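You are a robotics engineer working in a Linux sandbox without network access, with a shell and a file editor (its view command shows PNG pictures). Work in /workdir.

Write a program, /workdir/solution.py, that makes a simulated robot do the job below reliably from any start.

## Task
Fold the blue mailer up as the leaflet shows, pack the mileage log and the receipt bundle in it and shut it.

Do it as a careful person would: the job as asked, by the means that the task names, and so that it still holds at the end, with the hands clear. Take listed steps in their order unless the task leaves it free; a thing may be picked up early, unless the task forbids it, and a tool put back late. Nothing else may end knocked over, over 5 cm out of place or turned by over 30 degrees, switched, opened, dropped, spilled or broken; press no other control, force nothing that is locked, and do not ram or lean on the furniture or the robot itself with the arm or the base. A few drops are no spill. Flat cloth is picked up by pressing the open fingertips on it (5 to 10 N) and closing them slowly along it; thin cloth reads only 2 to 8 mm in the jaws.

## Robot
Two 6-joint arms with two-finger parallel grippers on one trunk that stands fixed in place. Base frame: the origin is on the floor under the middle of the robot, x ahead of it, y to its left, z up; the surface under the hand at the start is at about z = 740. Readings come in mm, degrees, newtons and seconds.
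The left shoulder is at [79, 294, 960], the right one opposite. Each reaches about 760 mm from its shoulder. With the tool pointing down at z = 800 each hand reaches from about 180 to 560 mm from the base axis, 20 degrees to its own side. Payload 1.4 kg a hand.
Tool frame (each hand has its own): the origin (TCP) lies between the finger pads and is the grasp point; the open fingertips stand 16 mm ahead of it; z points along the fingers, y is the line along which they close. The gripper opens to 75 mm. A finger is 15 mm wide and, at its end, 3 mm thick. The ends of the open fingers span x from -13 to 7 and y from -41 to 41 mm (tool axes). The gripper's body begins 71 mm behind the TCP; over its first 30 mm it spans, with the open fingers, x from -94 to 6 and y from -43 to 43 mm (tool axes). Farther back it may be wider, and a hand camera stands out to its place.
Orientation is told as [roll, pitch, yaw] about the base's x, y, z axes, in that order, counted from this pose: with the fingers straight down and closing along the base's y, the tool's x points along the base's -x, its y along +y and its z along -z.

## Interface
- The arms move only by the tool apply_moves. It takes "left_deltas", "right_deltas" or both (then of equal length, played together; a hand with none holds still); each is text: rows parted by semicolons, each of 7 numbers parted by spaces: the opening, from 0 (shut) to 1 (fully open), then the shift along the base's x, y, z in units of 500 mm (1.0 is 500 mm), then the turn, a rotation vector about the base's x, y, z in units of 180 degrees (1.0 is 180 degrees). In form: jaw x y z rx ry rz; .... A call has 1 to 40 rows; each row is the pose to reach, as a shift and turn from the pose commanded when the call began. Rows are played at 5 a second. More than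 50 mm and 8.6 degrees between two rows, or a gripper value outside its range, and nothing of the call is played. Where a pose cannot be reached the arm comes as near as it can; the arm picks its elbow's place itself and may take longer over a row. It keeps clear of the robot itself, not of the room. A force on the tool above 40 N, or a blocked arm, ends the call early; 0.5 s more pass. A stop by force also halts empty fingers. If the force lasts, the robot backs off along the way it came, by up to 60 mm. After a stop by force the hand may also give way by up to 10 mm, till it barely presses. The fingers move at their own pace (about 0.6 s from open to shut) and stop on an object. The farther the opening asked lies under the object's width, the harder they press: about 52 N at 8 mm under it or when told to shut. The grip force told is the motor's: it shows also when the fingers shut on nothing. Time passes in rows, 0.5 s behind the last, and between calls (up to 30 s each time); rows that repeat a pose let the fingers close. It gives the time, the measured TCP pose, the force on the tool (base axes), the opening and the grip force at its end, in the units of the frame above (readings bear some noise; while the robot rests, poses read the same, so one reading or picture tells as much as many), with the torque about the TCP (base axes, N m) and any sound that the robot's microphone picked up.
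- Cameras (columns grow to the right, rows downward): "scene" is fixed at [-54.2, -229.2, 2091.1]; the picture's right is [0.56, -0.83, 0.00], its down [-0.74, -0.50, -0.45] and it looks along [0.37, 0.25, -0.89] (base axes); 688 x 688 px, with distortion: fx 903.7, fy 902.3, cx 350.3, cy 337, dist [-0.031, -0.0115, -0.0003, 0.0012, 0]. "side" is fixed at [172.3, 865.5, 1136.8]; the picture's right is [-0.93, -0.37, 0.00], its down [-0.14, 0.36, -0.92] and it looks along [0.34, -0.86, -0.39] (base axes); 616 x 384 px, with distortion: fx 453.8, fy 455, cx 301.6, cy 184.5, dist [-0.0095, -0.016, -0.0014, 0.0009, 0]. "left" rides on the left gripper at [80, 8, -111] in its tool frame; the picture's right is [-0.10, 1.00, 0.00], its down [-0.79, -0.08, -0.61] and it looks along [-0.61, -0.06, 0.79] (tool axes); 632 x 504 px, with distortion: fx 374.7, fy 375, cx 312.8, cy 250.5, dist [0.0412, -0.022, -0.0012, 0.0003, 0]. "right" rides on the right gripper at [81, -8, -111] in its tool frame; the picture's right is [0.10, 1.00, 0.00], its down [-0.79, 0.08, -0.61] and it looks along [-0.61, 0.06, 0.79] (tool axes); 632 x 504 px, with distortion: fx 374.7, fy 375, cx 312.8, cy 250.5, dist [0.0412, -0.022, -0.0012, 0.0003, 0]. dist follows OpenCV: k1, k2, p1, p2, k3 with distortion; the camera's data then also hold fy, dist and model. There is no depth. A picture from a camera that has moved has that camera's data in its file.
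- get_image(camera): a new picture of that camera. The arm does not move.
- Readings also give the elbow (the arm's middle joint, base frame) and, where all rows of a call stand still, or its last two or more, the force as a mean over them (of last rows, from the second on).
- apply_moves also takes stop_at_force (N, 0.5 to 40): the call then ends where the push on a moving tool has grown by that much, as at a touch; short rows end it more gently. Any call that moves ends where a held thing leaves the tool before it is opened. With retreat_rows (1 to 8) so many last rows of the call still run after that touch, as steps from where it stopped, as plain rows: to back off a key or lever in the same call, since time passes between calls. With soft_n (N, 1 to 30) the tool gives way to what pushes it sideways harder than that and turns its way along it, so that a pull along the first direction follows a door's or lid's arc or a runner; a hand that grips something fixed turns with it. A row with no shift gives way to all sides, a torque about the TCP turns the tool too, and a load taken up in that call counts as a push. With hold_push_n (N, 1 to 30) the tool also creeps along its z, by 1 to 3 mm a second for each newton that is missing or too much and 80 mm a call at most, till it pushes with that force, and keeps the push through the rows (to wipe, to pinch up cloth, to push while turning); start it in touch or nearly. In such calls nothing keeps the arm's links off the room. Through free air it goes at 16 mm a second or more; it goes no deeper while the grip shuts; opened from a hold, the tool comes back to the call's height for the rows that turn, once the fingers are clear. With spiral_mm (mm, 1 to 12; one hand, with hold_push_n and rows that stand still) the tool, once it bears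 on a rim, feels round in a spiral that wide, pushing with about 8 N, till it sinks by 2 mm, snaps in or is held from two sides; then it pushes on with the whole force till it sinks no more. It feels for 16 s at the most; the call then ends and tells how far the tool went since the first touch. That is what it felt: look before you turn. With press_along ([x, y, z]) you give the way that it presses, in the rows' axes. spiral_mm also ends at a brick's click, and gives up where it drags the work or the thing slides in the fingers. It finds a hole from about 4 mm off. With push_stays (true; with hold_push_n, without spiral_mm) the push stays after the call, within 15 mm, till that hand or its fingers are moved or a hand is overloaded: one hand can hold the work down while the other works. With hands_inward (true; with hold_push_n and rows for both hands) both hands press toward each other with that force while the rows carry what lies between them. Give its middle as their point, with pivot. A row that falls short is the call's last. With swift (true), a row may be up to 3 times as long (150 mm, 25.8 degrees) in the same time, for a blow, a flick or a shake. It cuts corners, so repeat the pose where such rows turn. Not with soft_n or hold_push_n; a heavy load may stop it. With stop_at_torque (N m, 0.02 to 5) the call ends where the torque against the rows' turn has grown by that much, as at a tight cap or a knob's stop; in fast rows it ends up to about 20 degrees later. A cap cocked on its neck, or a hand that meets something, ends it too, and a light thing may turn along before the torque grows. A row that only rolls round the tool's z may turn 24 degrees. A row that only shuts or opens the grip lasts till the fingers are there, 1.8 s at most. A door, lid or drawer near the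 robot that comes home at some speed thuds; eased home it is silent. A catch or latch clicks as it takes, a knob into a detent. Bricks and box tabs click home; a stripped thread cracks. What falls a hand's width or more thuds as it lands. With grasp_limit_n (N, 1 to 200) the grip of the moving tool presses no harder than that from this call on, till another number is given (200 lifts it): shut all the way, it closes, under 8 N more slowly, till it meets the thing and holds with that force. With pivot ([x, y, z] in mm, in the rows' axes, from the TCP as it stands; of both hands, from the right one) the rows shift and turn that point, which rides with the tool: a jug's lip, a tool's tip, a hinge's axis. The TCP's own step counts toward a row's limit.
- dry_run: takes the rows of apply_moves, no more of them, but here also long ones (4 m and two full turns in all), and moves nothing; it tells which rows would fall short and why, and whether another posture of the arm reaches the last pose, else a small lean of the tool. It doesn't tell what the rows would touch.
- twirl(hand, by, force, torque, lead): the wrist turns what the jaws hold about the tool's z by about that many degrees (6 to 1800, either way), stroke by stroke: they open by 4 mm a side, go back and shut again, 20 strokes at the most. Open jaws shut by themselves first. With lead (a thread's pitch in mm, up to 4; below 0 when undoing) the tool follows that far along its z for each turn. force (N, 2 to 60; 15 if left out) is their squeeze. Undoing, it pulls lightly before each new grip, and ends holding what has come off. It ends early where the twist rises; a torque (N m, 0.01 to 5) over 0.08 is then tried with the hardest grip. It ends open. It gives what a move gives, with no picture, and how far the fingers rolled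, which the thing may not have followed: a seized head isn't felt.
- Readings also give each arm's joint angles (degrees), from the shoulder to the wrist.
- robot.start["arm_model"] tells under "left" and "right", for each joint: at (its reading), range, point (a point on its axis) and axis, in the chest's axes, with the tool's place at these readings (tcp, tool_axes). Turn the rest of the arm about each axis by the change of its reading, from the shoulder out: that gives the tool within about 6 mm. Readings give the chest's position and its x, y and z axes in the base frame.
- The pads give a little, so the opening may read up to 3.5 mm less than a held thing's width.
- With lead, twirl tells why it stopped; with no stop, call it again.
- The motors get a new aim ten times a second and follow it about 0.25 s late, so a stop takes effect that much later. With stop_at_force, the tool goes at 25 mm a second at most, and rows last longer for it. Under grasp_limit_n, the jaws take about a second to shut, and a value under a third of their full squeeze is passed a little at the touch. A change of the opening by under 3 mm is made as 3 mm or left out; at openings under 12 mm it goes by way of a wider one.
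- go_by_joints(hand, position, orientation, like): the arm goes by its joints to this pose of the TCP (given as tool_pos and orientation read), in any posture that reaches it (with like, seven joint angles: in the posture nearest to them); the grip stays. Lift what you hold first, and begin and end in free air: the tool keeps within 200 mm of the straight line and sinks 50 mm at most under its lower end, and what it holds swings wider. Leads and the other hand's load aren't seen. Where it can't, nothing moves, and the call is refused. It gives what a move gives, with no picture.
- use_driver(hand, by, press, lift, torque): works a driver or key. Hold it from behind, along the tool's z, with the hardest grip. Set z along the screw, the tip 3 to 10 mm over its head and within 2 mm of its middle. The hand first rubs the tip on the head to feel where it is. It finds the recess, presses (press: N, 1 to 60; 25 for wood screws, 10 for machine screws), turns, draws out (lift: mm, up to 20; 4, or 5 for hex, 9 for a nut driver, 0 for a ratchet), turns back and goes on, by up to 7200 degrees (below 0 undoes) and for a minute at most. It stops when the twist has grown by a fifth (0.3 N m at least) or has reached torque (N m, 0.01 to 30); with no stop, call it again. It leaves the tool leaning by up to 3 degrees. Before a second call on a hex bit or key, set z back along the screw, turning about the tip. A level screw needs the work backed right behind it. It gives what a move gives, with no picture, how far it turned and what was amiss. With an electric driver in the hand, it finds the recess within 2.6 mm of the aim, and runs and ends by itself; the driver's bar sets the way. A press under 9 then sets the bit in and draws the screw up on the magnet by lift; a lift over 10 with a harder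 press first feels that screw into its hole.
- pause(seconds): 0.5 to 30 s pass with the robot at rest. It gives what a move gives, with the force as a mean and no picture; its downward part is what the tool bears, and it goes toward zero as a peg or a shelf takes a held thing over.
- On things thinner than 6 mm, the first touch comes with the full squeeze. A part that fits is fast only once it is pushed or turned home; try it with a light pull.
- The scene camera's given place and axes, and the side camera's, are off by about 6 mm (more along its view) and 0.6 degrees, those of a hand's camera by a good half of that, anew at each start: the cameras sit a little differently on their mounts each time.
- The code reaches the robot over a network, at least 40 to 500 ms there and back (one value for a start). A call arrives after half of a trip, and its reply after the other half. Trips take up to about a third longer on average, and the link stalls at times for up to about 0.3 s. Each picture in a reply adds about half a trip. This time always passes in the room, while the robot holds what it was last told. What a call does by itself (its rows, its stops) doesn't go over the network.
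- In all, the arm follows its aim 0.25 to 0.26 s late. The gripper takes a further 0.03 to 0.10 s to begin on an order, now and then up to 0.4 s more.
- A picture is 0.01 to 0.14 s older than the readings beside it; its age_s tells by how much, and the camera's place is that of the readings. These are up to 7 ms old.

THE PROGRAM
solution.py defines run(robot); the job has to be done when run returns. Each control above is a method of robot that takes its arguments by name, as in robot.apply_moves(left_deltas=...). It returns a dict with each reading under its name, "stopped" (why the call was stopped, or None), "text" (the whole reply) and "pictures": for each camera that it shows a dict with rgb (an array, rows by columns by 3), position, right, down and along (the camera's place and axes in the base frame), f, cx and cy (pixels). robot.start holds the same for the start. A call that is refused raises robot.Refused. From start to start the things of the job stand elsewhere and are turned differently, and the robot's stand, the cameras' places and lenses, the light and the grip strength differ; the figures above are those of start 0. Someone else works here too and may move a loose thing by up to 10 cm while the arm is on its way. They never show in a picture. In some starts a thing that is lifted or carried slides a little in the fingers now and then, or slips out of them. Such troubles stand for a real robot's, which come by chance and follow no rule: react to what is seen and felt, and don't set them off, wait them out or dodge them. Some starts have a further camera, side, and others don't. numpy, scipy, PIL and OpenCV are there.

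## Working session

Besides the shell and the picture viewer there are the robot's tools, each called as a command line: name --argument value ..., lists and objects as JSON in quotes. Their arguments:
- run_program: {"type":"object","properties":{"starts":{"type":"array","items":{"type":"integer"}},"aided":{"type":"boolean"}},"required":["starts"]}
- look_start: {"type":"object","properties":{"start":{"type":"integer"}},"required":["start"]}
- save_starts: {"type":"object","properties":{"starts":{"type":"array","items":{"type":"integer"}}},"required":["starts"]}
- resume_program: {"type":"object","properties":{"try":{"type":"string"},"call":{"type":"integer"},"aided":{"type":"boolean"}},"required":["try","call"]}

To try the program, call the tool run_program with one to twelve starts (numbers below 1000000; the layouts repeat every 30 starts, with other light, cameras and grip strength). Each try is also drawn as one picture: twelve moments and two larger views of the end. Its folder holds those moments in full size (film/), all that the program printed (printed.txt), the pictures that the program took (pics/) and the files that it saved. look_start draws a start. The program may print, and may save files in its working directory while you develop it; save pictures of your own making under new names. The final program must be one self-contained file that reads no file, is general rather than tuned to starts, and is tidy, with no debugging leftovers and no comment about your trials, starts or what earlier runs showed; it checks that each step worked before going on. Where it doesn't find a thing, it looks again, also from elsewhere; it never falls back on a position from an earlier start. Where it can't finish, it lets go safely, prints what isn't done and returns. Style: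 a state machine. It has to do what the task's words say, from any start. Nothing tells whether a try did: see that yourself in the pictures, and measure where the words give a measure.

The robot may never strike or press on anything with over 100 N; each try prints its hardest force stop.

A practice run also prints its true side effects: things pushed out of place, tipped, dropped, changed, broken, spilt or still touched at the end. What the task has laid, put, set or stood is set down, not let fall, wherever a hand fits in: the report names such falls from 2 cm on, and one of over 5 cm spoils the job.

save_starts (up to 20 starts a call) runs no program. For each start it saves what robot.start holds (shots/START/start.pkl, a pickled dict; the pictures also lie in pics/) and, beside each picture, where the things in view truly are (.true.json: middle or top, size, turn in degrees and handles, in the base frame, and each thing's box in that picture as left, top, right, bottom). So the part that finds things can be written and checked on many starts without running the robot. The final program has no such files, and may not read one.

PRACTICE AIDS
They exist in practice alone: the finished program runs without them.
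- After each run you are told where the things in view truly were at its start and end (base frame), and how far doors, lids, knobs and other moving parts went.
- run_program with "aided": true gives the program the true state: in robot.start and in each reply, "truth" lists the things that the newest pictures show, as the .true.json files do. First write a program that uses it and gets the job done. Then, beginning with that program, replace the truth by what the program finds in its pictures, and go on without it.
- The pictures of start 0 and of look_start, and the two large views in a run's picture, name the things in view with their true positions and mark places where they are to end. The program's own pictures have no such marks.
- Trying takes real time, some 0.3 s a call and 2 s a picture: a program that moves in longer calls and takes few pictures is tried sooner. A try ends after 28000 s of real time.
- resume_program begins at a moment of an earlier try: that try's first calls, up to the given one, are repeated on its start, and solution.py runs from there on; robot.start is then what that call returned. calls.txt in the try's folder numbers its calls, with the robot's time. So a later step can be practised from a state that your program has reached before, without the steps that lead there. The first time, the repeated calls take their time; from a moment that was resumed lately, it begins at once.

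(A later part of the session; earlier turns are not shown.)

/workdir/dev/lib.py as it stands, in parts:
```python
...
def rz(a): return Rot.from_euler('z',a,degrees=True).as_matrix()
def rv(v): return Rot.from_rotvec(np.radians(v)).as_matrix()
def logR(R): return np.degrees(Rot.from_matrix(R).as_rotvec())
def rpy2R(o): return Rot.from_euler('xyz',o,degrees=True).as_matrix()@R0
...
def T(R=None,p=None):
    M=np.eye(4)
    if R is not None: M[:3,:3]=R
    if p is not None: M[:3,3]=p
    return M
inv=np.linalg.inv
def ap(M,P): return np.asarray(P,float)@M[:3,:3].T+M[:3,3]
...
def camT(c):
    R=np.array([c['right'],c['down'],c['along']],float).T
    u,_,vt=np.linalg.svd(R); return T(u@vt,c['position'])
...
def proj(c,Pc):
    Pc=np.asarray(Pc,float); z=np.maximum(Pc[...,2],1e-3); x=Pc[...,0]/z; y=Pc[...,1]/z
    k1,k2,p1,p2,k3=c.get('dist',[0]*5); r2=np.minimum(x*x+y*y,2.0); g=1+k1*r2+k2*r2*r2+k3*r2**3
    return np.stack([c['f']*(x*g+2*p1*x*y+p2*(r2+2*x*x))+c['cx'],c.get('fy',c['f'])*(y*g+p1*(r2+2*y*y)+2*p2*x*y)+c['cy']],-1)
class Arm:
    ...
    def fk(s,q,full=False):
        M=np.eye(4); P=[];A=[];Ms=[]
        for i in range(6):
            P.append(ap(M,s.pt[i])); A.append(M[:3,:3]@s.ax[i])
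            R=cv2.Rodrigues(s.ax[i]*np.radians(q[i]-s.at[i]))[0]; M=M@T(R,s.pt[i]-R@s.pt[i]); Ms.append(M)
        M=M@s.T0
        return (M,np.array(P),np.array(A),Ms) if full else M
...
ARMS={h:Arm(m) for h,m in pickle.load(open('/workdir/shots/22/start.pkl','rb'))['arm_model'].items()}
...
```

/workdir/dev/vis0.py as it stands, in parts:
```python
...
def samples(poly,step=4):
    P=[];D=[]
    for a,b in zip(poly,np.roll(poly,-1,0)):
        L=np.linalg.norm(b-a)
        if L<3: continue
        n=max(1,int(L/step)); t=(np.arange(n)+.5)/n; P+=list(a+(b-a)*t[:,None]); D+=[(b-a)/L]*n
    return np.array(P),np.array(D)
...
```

View /workdir/pics/v.png

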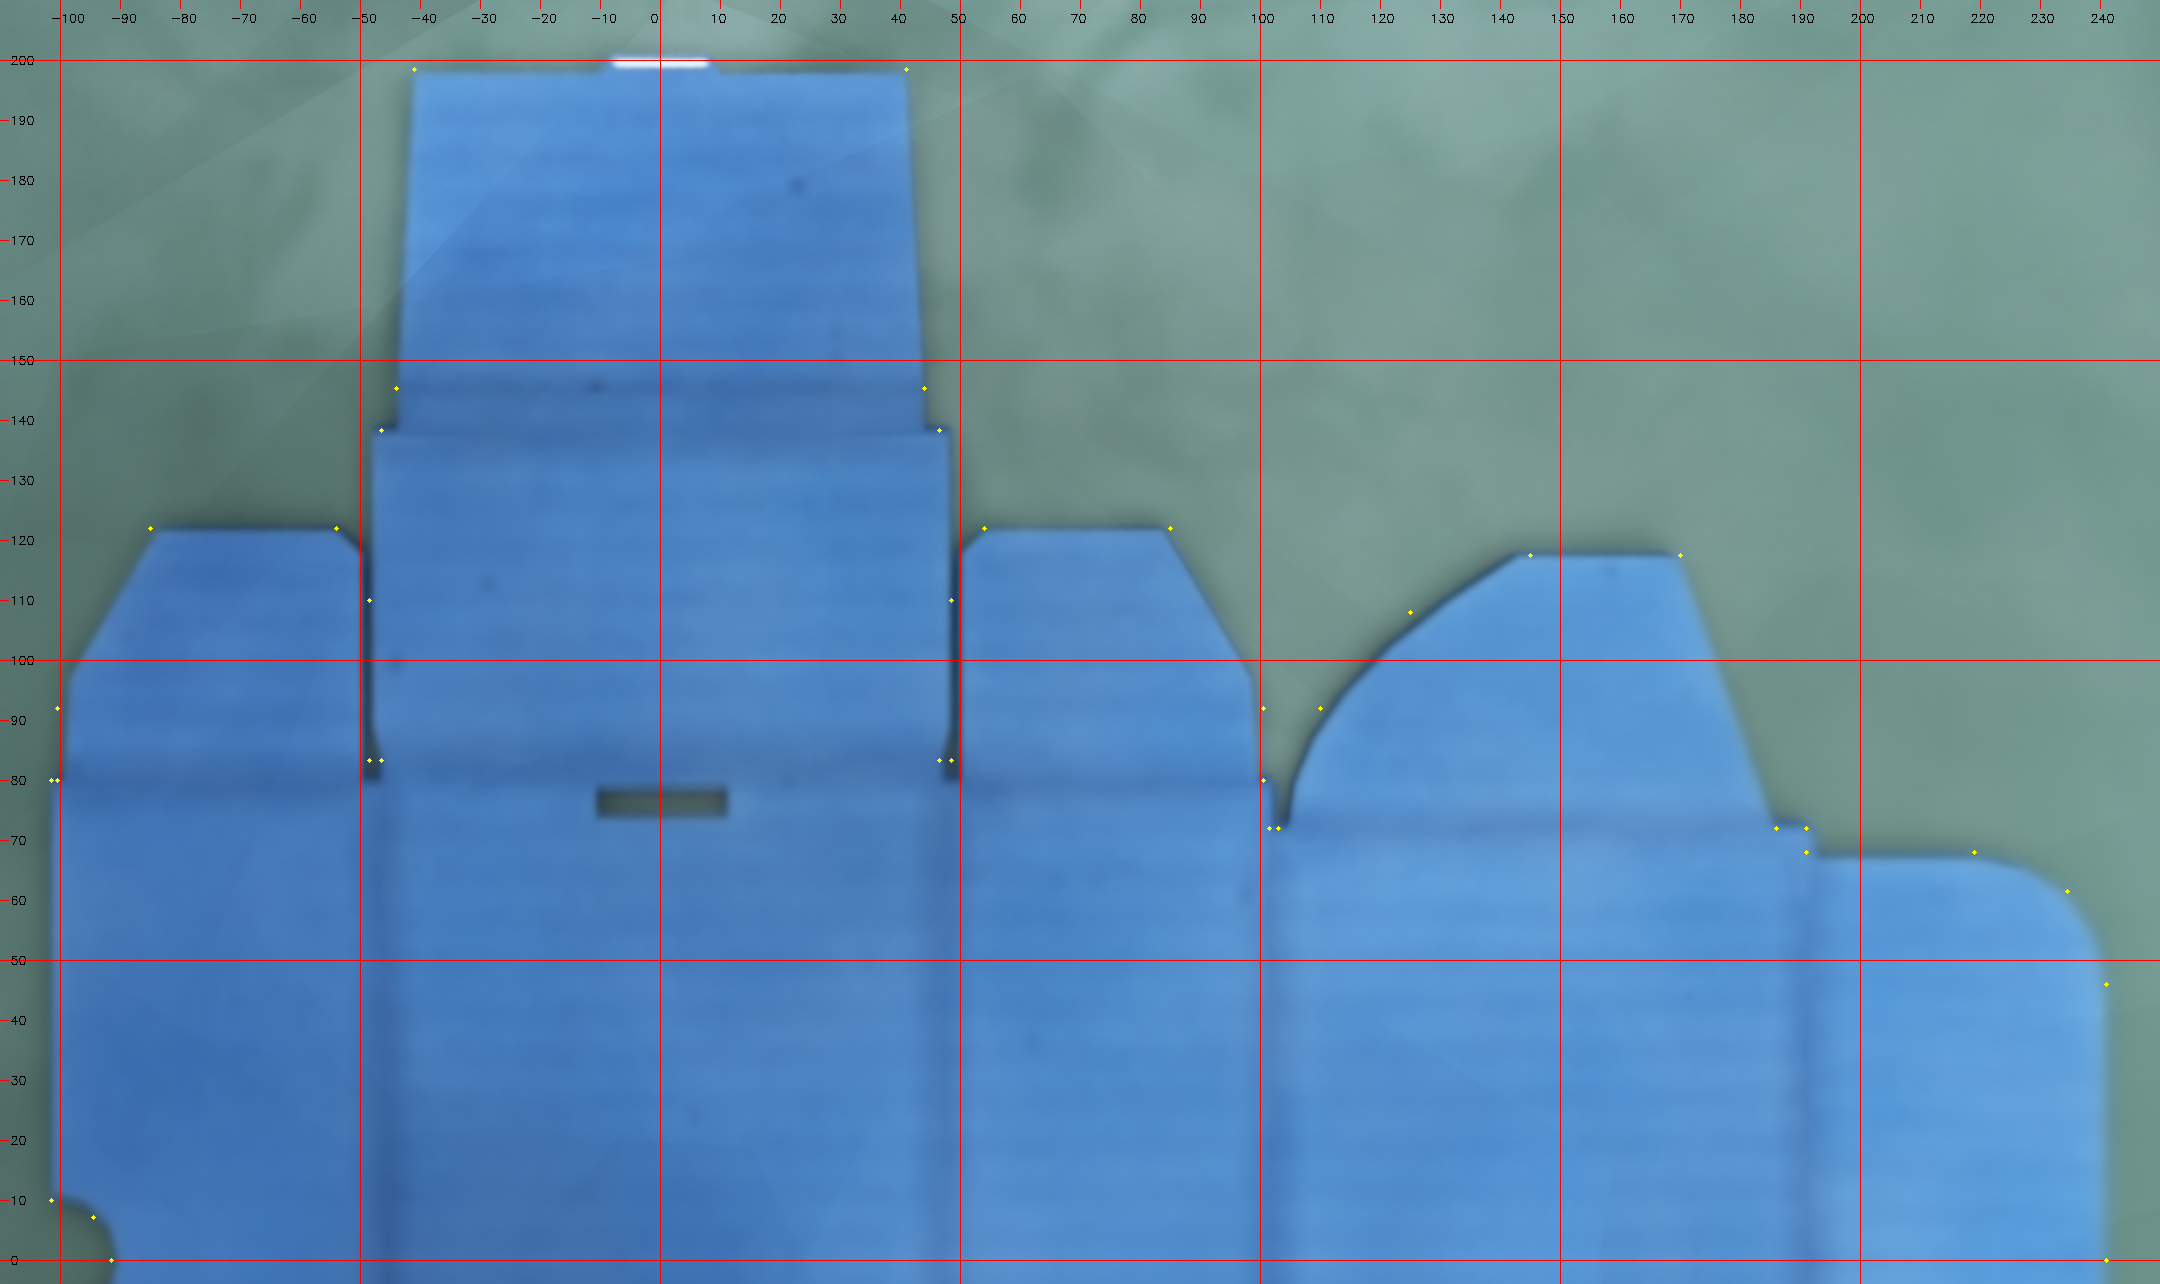

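```bash
cd /workdir/dev; python3 - <<'E'
import re
s=open('vis0.py').read()
new="half=[(-90.7,0),(-91.5,4.2),(-93.8,7.8),(-97.3,10.1),(-101.5,11),(-101.5,79.9),(-99.3,79.9),(-98.6,97),(-84,122),(-54,122),(-50,118),(-48,118),(-48,138.3),(-44,138.3),(-44,145.2),(-41,198),(-10,198),(-9,198),(9,198),(10,198),(41,198),(44,145.2),(44,138.3),(48,138.3),(48,118),(50,118),(54,122),(84,122),(98.6,97),(99.3,79.9),(102,79.9),(102,72.3),(104.8,72.3),(105.6,79),(107.8,85.5),(111,90.5),(115.5,96.3),(121,101.8),(128,107.5),(135,112.5),(143,117.5),(170,117.5),(185.3,72.3),(192.5,72.3),(192.5,67),(217,67),(226,65.4),(233.5,60.5),(238.7,53),(241,43),(241,0)]"
s=re.sub(r'half=.*',new,s,count=1)
s=s.replace("if L<3: continue","if L<3 or (abs(a[0])<9.5 and abs(b[0])<9.5): continue")
open('vis0.py','w').write(s)
E
python3 vis0.py | awk '{print $3}' | tr '\n' ' '
cat > calfit.py <<'E'
from vis0 import *
from scipy.optimize import least_squares
import sys
np.set_printoptions(precision=2)
out=pickle.load(open('cal22.pkl','rb')); B=T(rz(-.3),[276.8,63.3,740])
COM=[((-44,0,-110),.9)]
for h in('left','right'):
    a=ARMS[h]; D=[]
    for f,C,i in out:
        p=pickle.load(open(f,'rb'))
        if p['cam']!=h: continue
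        q=np.array(p['read'][h+'_joint angles'])[[0,1,3,4,5,6]]; M,P,A,Ms=a.fk(q,True)
        Mr=T(rpy2R(p['read'][h+'_orientation']),p['read'][h+'_tool_pos'])
        # gravity torques from rough masses
        pts=[(P[1]+P[2])/2,(P[2]+P[3])/2,P[3],P[4],ap(M,(-44,0,-110))]; ms=[1.4,1.,.45,.4,.9]; lk=[1,2,3,4,5]
        tau=np.array([sum(m*9.81*np.cross(A[j],x-P[j])[2]/1000*-1 for x,m,l in zip(pts,ms,lk) if l>=j) for j in range(6)])
        L=np.linalg.cholesky(np.linalg.inv(i['cov']+np.diag([.3]*3+[.05]*3)**2)).T
        D.append((q,Mr,inv(Mr)@camT(p),B@C,L,tau,M))
    taus=np.array([d[5] for d in D]); qs=np.array([d[0] for d in D])
    def pred(x,k,mode):
        q,Mr,X,Cw,L,tau,M=D[k]; dq=x[:6].copy()
        if 'f' in mode: dq+=x[12:18]*tau
        if 'b' in mode: dq+=x[18:24]*np.tanh(tau/.1)
        if 's' in mode: dq+=x[24:30]*(q-qs.mean(0))/100
        Wd=T(rv(x[33:36]),x[30:33]) if 'w' in mode else np.eye(4)
        return Wd@a.fk(q+dq)@inv(M)@Mr,X@T(rv(x[9:12]),x[6:9])
    def res(x,mode,rep=False):
        r=[];tp=[]
        for k,d in enumerate(D):
            G,X=pred(x,k,mode); E=inv(d[3])@G@X; r.append(d[4]@np.r_[E[:3,3],logR(E[:3,:3])]); tp.append(np.r_[ap(d[3]@inv(X),(0,0,16))-ap(G,(0,0,16)),logR((d[3]@inv(X)@inv(G))[:3,:3])])
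        if rep: return np.array(tp)
        return np.r_[np.ravel(r),x/np.r_[[4]*6,[4]*3,[.4]*3,[3]*6,[2]*6,[2]*6,[3]*3,[.5]*3]]
    print(h,'tau',taus.mean(0),taus.std(0))
    for mode in('','f','b','fb','fbs','fbw'):
        s=least_squares(res,np.zeros(36),args=(mode,),loss='soft_l1',max_nfev=12); x=s.x; tp=res(x,mode,True)
        print(f'{mode:4s} cost {s.cost:.0f} tip rms',tp.std(0),'dq',x[:6],'cam',x[6:12],*[(n,x[i:i+6]) for n,i in zip('fbsw',(12,18,24,30)) if n in mode])
E
time python3 calfit.py
```

```text
0.27 0.3 0.31 0.32 0.26 0.17 0.21 0.24 0.22 0.15 0.14 0.27 0.19 0.15 0.13 0.18 0.22 0.16 0.22 0.09 0.15 0.18 0.28 0.31 0.17 0.19 0.21 0.2 0.25 0.24 0.17 0.11 0.2 0.13 0.12 0.28 0.22 0.23 0.22 0.15 0.2 0.24 0.18 0.16 0.22 0.15 0.21 0.2 0.19 0.18 0.29 0.2 left tau [ 0.    8.95  5.1   0.07  0.   -0.  ] [0.   1.73 0.47 0.22 0.11 0.  ]
     cost 401 tip rms [1.52 2.43 1.26 0.28 0.34 0.25] dq [-0.93  1.74 -2.56  3.13  1.28  1.14] cam [ 2.09 -0.9  -3.3   0.29  0.08 -0.03]
f    cost 384 tip rms [1.08 2.67 1.04 0.27 0.28 0.25] dq [-0.96  2.4  -3.37  3.    1.31  0.75] cam [ 1.32 -0.77 -3.43  0.27  0.28 -0.33] ('f', array([ 0.  , -0.06,  0.17,  0.33, -0.54, -0.  ]))
b    cost 392 tip rms [1.34 2.46 1.26 0.29 0.29 0.25] dq [-0.93  1.36 -2.13  3.21  1.31  1.15] cam [ 1.89 -1.29 -2.72  0.28  0.08 -0.04] ('b', array([ 0.  ,  0.33, -0.48,  0.13, -0.04, -0.13]))
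fb   cost 377 tip rms [1.11 2.6  1.03 0.27 0.29 0.25] dq [-0.95  1.9  -2.4   2.91  1.29  1.11] cam [ 2.06 -0.5  -3.66  0.29  0.07 -0.05] ('f', array([-0.  , -0.06,  0.11,  0.62, -0.44, -0.04])) ('b', array([-0.  ,  0.44, -0.53, -0.1 , -0.01, -0.2 ]))
fbs  cost 306 tip rms [0.64 1.85 1.03 0.3  0.3  0.26] dq [-0.96  2.04 -3.14  2.96  1.27  1.17] cam [ 1.87 -0.51 -4.2   0.16  0.12 -0.01] ('f', array([-0.  , -0.07,  0.26, -0.05, -0.25, -0.03])) ('b', array([ 0.  ,  0.47, -0.63, -0.06,  0.03, -0.13])) ('s', array([-2.1 , -0.2 , -0.36, -1.57,  0.05,  0.11]))
fbw  cost 186 tip rms [0.6  1.36 0.59 0.36 0.22 0.21] dq [-5.82  0.51 -0.05  1.67  0.56  1.47] cam [ 1.61  0.44 -3.96  0.24  0.33 -0.32] ('f', array([-0.  ,  0.03,  0.14,  0.59,  1.94, -0.01])) ('b', array([ 0.  ,  0.43, -0.05,  0.07, -0.04, -0.05])) ('w', array([ 3.47,  3.04, -0.51, -0.09, -1.32, -5.67]))
right tau [ 0.   11.12  5.52  0.19 -0.    0.  ] [0.   1.48 0.25 0.2  0.08 0.  ]
     cost 314 tip rms [1.12 2.03 1.18 0.47 0.26 0.26] dq [ 1.2  -0.35  1.16 -2.42  1.46  0.78] cam [-2.81 -3.01 -0.48  0.05 -0.22 -0.04]
f    cost 273 tip rms [1.13 1.76 0.97 0.53 0.22 0.26] dq [ 1.22 -1.8   0.28 -1.9   1.49  0.77] cam [-3.09 -5.26  2.87  0.03 -0.17 -0.02] ('f', array([-0.  ,  0.09,  0.11,  0.74,  1.3 ,  0.05]))
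b    cost 292 tip rms [1.1  1.9  1.32 0.44 0.21 0.26] dq [ 1.19 -0.49  0.73 -2.1   1.46  0.75] cam [-2.77 -4.86  1.91  0.02 -0.24 -0.04] ('b', array([-0.  , -0.12,  0.18,  0.28,  0.15,  0.2 ]))
fb   cost 276 tip rms [1.11 1.76 1.03 0.51 0.2  0.26] dq [ 1.2  -0.77  0.19 -2.37  1.46  0.11] cam [-1.31 -3.99  1.51  0.01 -0.61  0.48] ('f', array([-0.  ,  0.06,  0.18, -0.1 , -0.63,  0.  ])) ('b', array([-0.  , -0.67,  0.16,  0.21,  0.25,  0.03]))
fbs  cost 360 tip rms [1.47 1.64 1.07 0.44 0.31 0.27] dq [ 1.1  -0.14 -0.03 -2.33  1.3   0.12] cam [-0.25 -0.91 -0.2   0.24 -0.77  0.28] ('f', array([-0.  ,  0.  ,  0.22, -0.1 , -0.01,  0.  ])) ('b', array([ 0.  , -0.14, -0.03,  0.07,  0.01,  0.  ])) ('s', array([-0.36,  0.11, -0.08, -0.11,  0.01,  0.04]))
fbw  cost 213 tip rms [0.97 1.48 0.78 0.44 0.17 0.26] dq [ 0.04 -0.07 -0.65 -2.15  0.99 -1.02] cam [-1.04 -2.97 -0.02  0.25 -0.56  0.53] ('f', array([ 0.  ,  0.05,  0.25, -0.49,  0.  ,  0.  ])) ('b', array([ 0.  , -0.08, -0.63,  0.3 ,  0.15,  0.02])) ('w', array([-0.01,  0.11, -0.76, -0.15, -0.5 , -0.  ]))
real	0m25.676s
user	0m25.775s
sys	0m0.068s
```

```bash
cd /workdir/dev; cat > calfit2.py <<'E'
from vis0 import *
from scipy.optimize import least_squares
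np.set_printoptions(precision=2)
out=pickle.load(open('cal22.pkl','rb'))
D={}
for h in('left','right'):
    a=ARMS[h]; D[h]=[]; qp=None
    for f,C,i in out:
        p=pickle.load(open(f,'rb'))
        if p['cam']!=h: continue
        q=np.array(p['read'][h+'_joint angles'])[[0,1,3,4,5,6]]; M,P,A,Ms=a.fk(q,True)
        Mr=T(rpy2R(p['read'][h+'_orientation']),p['read'][h+'_tool_pos'])
        pts=[(P[1]+P[2])/2,(P[2]+P[3])/2,P[3],P[4],ap(M,(-44,0,-110))]; ms=[1.4,1.,.45,.4,.9]; lk=[1,2,3,4,5]
        tau=np.array([sum(m*9.81*np.cross(A[j],x-P[j])[2]/1000*-1 for x,m,l in zip(pts,ms,lk) if l>=j) for j in range(6)])
        D[h].append((q,Mr,inv(Mr)@camT(p),C,i['cov']+np.diag([.2]*3+[.03]*3)**2,tau,M,np.sign(q-qp) if qp is not None else 0*q)); qp=q
def solve(mode,slop):
    n=3+2*30; x=np.zeros(n); sg=np.r_[.5,.5,.4,np.tile(np.r_[[4]*6,[4]*3,[.35]*3,[.5 if 'f' in mode else 1e-4]*6,[1 if 'b' in mode else 1e-4]*6,[1 if 'd' in mode else 1e-4]*6],2)]
    def E(x,h,k,e=0):
        q,Mr,X,C,cov,tau,M,dr=D[h][k]; y=x[3:33] if h=='left' else x[33:]
        G=ARMS[h].fk(q+y[:6]+y[12:18]*tau+y[18:24]*np.tanh(tau/.05)+y[24:30]*dr+e)@inv(M)@Mr
        Z=inv(T(rz(-.3+x[2]),[276.8+x[0],63.3+x[1],740])@C)@G@X@T(rv(y[9:12]),y[6:9]); return np.r_[Z[:3,3],np.degrees(cv2.Rodrigues(Z[:3,:3])[0].ravel())]
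    for it in range(3):
        H=np.diag(1/sg**2); g=x/sg**2; res={h:[] for h in D}; chi=0; ld=0
        for h in D:
            o=3 if h=='left' else 33
            for k in range(len(D[h])):
                r=E(x,h,k); J=np.zeros((6,n))
                for j in list(range(3))+list(range(o,o+12)): J[:,j]=(E(x+np.eye(n)[j]*.01,h,k)-r)/.01
                Jq=J[:,o:o+6]; tau,dr=D[h][k][5],D[h][k][7]; J[:,o+12:o+18]=Jq*tau; J[:,o+18:o+24]=Jq*np.tanh(tau/.05); J[:,o+24:o+30]=Jq*dr
                S=D[h][k][4]+Jq@np.diag(slop**2)@Jq.T; Si=inv(S); H+=J.T@Si@J; g=g+J.T@Si@r; chi+=r@Si@r; ld+=np.log(np.linalg.det(S))
                res[h].append(-slop**2*(Jq.T@Si@r))
        x=x-np.linalg.solve(H,g)
    print(mode,'chi',round(chi),'nll',round(chi+ld),'box',x[:3])
    for h,o in(('left',3),('right',33)):
        y=x[o:o+30]; print('  ',h,'dq',y[:6],'cam',y[6:12],'+-',np.sqrt(np.diag(inv(H)))[o+6:o+9],*[(c,y[i:i+6]) for c,i in zip('fbd',(12,18,24)) if c in mode],'res',np.std(res[h],0))
    return res
r=solve('',np.array([.3]*6))
for mode in('f','b','d','fbd'): solve(mode,np.array([.2]*6))
for h in D:
    for k in range(0,26,2): print(h,D[h][k][0].round(),r[h][k],D[h][k][7])
E
time python3 calfit2.py
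```

```text
 chi 378 nll 196 box [0.95 2.44 0.99]
   left dq [-1.43  1.35 -2.11  3.07  1.25  1.68] cam [ 2.39 -1.07 -2.41  0.33  0.04 -0.03] +- [0.81 0.56 0.75] res [0.37 0.2  0.2  0.23 0.22 0.32]
   right dq [ 1.43  0.01  0.12 -1.89  1.56  0.06] cam [-3.21 -3.62  1.05  0.19 -0.09  0.01] +- [0.82 0.66 0.76] res [0.22 0.16 0.3  0.23 0.2  0.22]
f chi 538 nll 146 box [0.79 3.17 1.15]
   left dq [-1.54  1.38 -2.18  2.88  1.24  1.73] cam [ 2.4  -0.8  -2.66  0.33  0.04 -0.02] +- [0.79 0.44 0.58] ('f', array([ 0.  , -0.02,  0.07,  0.5 , -0.19, -0.  ])) res [0.32 0.17 0.13 0.16 0.2  0.26]
   right dq [ 1.48  0.41 -3.35 -1.85  1.57 -0.04] cam [-2.89 -3.57  0.92  0.18 -0.07  0.01] +- [0.79 0.54 0.61] ('f', array([ 0.  , -0.02,  0.59,  0.16,  0.19, -0.  ])) res [0.19 0.1  0.16 0.15 0.15 0.17]
b chi 547 nll 155 box [0.73 3.21 1.11]
   left dq [-1.53  1.14 -1.72  2.87  1.25  1.7 ] cam [ 2.4  -0.85 -2.61  0.33  0.03 -0.03] +- [0.79 0.43 0.56] ('b', array([ 0.  ,  0.07, -0.11,  0.15, -0.04, -0.08])) res [0.31 0.17 0.14 0.16 0.2  0.25]
   right dq [ 1.5   0.18 -0.19 -1.85  1.58  0.02] cam [-3.04 -3.79  1.04  0.15 -0.08  0.02] +- [0.79 0.51 0.58] ('b', array([ 0.  ,  0.01, -0.01,  0.19,  0.05, -0.04])) res [0.19 0.11 0.18 0.12 0.15 0.18]
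d chi 527 nll 135 box [0.95 3.08 1.11]
   left dq [-1.55  1.32 -1.84  2.84  1.25  1.7 ] cam [ 2.49 -0.56 -3.1   0.34  0.04 -0.03] +- [0.79 0.45 0.6 ] ('d', array([-0.16, -0.09, -0.04, -0.09, -0.04, -0.03])) res [0.29 0.15 0.13 0.18 0.2  0.26]
   right dq [ 1.47  0.21 -0.16 -1.81  1.55 -0.02] cam [-3.06 -3.55  0.81  0.16 -0.09  0.01] +- [0.79 0.52 0.58] ('d', array([-0.13, -0.02, -0.06, -0.05, -0.04, -0.03])) res [0.15 0.1  0.18 0.15 0.15 0.18]
fbd chi 502 nll 110 box [0.9  3.09 1.11]
   left dq [-1.54  1.3  -1.71  2.77  1.26  1.71] cam [ 2.47 -0.51 -3.11  0.32  0.04 -0.03] +- [0.79 0.47 0.63] ('f', array([ 0.  , -0.01,  0.  ,  0.19, -0.03, -0.  ])) ('b', array([ 0.  ,  0.08, -0.11,  0.09, -0.08, -0.09])) ('d', array([-0.16, -0.1 , -0.04, -0.05, -0.06, -0.03])) res [0.29 0.15 0.13 0.16 0.2  0.26]
   right dq [ 1.46  0.43 -3.04 -1.93  1.57 -0.02] cam [-2.85 -3.4   0.85  0.17 -0.07  0.02] +- [0.79 0.56 0.63] ('f', array([ 0.  , -0.03,  0.57, -0.3 ,  0.01, -0.  ])) ('b', array([ 0.  ,  0.03, -0.19,  0.19,  0.03, -0.05])) ('d', array([-0.14, -0.  , -0.06, -0.04, -0.03, -0.03])) res [0.14 0.11 0.16 0.14 0.15 0.17]
left [43. 38. 79. 63. 91.  8.] [-0.23  0.22 -0.33  0.23 -0.2  -0.56] [0. 0. 0. 0. 0. 0.]
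left [41. 55. 58. 70. 88. 50.] [-0.49 -0.34  0.17 -0.12 -0.29 -0.65] [ 1.  1. -1. -1. -1.  1.]
left [36. 30. 91. 58. 90. 81.] [-0.08  0.36 -0.45  0.54 -0.22 -0.04] [-1. -1.  1.  1.  1.  1.]
left [50. 37. 84. 78. 89. 90.] [-0.51 -0.07  0.09 -0.23  0.26 -0.22] [ 1.  1. -1.  1. -1. -1.]
left [ 22.   4. 119.  46.  85.  55.] [ 0.62  0.01  0.33 -0.13  0.1   0.6 ] [-1. -1.  1. -1.  1. -1.]
left [ 26.  18. 121.  41.  90.  90.] [ 0.22 -0.22  0.04  0.21 -0.19  0.19] [ 1.  1.  1. -1.  1.  1.]
left [ 25.  25. 120.  42.  71. -16.] [-0.16 -0.22 -0.27  0.33  0.01 -0.05] [-1.  1.  1. -1.  1. -1.]
left [ 35.  10. 110.  47.  80. -61.] [-0.32  0.09  0.11  0.24 -0.33 -0.42] [ 1.  1. -1. -1.  1. -1.]
left [ 40.  15. 113.  44. 100. -42.] [ 0.2   0.02 -0.02  0.25 -0.07  0.02] [ 1.  1. -1.  1.  1.  1.]
left [ 63.  36. 103.  51. 130. -32.] [-0.24  0.22  0.08 -0.19  0.08 -0.13] [ 1.  1. -1.  1.  1.  1.]
left [ 54.  30.  93.  60.  84. -18.] [-0.3   0.1   0.19 -0.02  0.4  -0.27] [-1. -1.  1. -1. -1.  1.]
left [ 18.  20.  96.  66.  86. -10.] [ 0.77  0.11 -0.29 -0.06 -0.2   0.59] [-1. -1. -1.  1. -1.  1.]
left [ 53.  28. 112.  54.  98. -72.] [-0.35  0.01  0.02 -0.23  0.26 -0.01] [1. 1. 1. 1. 1. 1.]
right [ 63.  31.  86.  61. 104.  -1.] [ 0.08  0.25 -0.27  0.26 -0.12  0.02] [ 0.  0.  0.  0.  0. -0.]
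right [ 52.  34.  99.  46.  93. -23.] [ 0.26  0.12 -0.36  0.36  0.19  0.05] [-1.  1.  1. -1. -1.  1.]
right [ 57.  49.  70.  58.  90. -50.] [-0.34 -0.31  0.59 -0.21 -0.14 -0.27] [ 1.  1. -1.  1. -1.  1.]
right [ 58.  40.  70.  76.  92. -65.] [-0.18 -0.12  0.26 -0.23 -0.37 -0.09] [-1. -1.  1.  1.  1. -1.]
right [ 58.  52.  60.  65.  81. -16.] [ 0.03 -0.03  0.2   0.02  0.08 -0.13] [-1. -1.  1. -1. -1.  1.]
right [54. 47. 64. 68. 90. 68.] [-0.17 -0.03  0.25 -0.18  0.03 -0.06] [ 1. -1.  1. -1.  1.  1.]
right [ 54.  50.  59.  68.  97. 101.] [-0.09 -0.17  0.35 -0.15 -0.27 -0.51] [-1.  1. -1.  1. -1.  1.]
right [43. 42. 78. 64. 93. 78.] [ 0.13  0.06 -0.2   0.11  0.02  0.3 ] [-1.  1.  1. -1. -1. -1.]
right [47. 38. 78. 52. 82. 20.] [-0.09 -0.03  0.05 -0.04  0.1  -0.19] [ 1.  1.  1. -1. -1. -1.]
right [ 48.  42.  76.  60. 101.  -8.] [-0.    0.08 -0.2   0.19  0.02  0.02] [ 1.  1. -1.  1.  1.  1.]
right [ 38.  49.  76.  73.  64. -28.] [ 0.13 -0.28  0.03 -0.5   0.07  0.24] [-1.  1. -1.  1. -1.  1.]
right [ 46.  10. 118.  38.  93.   7.] [ 0.24 -0.11 -0.09  0.06  0.15  0.19] [ 1. -1.  1. -1.  1.  1.]
right [ 52.  33. 102.  28.  93.  39.] [-0.2   0.13 -0.09 -0.05 -0.11 -0.34] [ 1.  1. -1. -1.  1. -1.]
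real	0m2.050s
user	0m2.194s
sys	0m0.056s
```

```bash
cd /workdir/dev; cat > tips.py <<'E'
from vis0 import *
import glob
cam={'left':[2.4,-.7,-2.9,.33,.04,-.03],'right':[-3,-3.55,.9,.17,-.08,.01]}
ims=[]
for n in (4,10,22,23,30,39,46,52):
    p=pickle.load(open(glob.glob(f'/workdir/runs/016_start22/snap_{n:03d}*')[0],'rb')); h=p['cam']; y=np.array(cam[h])
    X=inv(T(rpy2R(p['read'][h+'_orientation']),p['read'][h+'_tool_pos']))@camT(p); w=p['read'][h+'_width']
    if n in(4,30): print(h,X.round(3),w)
    X=X@T(rv(y[3:]),y[:3])
    for s in((-1,1) if w>30 else (1,)):
        c=proj(p,ap(inv(X),[0,s*w/2,10])); k=5; M=np.array([[k,0,150-k*c[0]],[0,k,150-k*c[1]]])
        im=cv2.warpAffine(np.ascontiguousarray(p['rgb'][...,::-1]),M,(300,400),flags=cv2.INTER_CUBIC); im=(255*(im/255.)**.7).astype(np.uint8)
        for P in([0,0,16],[5,0,16],[-5,0,16],[7,0,16],[7,0,0],[7,0,-16],[7,3,16],[7,6,0]):
            u=proj(p,ap(inv(X),[P[0],s*(w/2+P[1]),P[2]]))@M[:,:2].T+M[:,2]; cv2.circle(im,tuple(u.round().astype(int)),2,(0,0,255) if P[0]==0 else (0,255,255),-1)
        ims.append(im)
cv2.imwrite('/workdir/pics/v.png',np.vstack([np.hstack(ims[:6]),np.hstack(ims[6:12])]))
E
python3 tips.py
```

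```text
left [[  -0.1   -0.8   -0.6   81.2]
 [   1.    -0.1   -0.1    8.2]
 [  -0.    -0.6    0.8 -111.6]
 [   0.     0.     0.     1. ]] 74.9
right [[   0.1   -0.8   -0.6   80.9]
 [   1.     0.1    0.1   -8.3]
 [  -0.    -0.6    0.8 -109.8]
 [   0.     0.     0.     1. ]] 74.9
```

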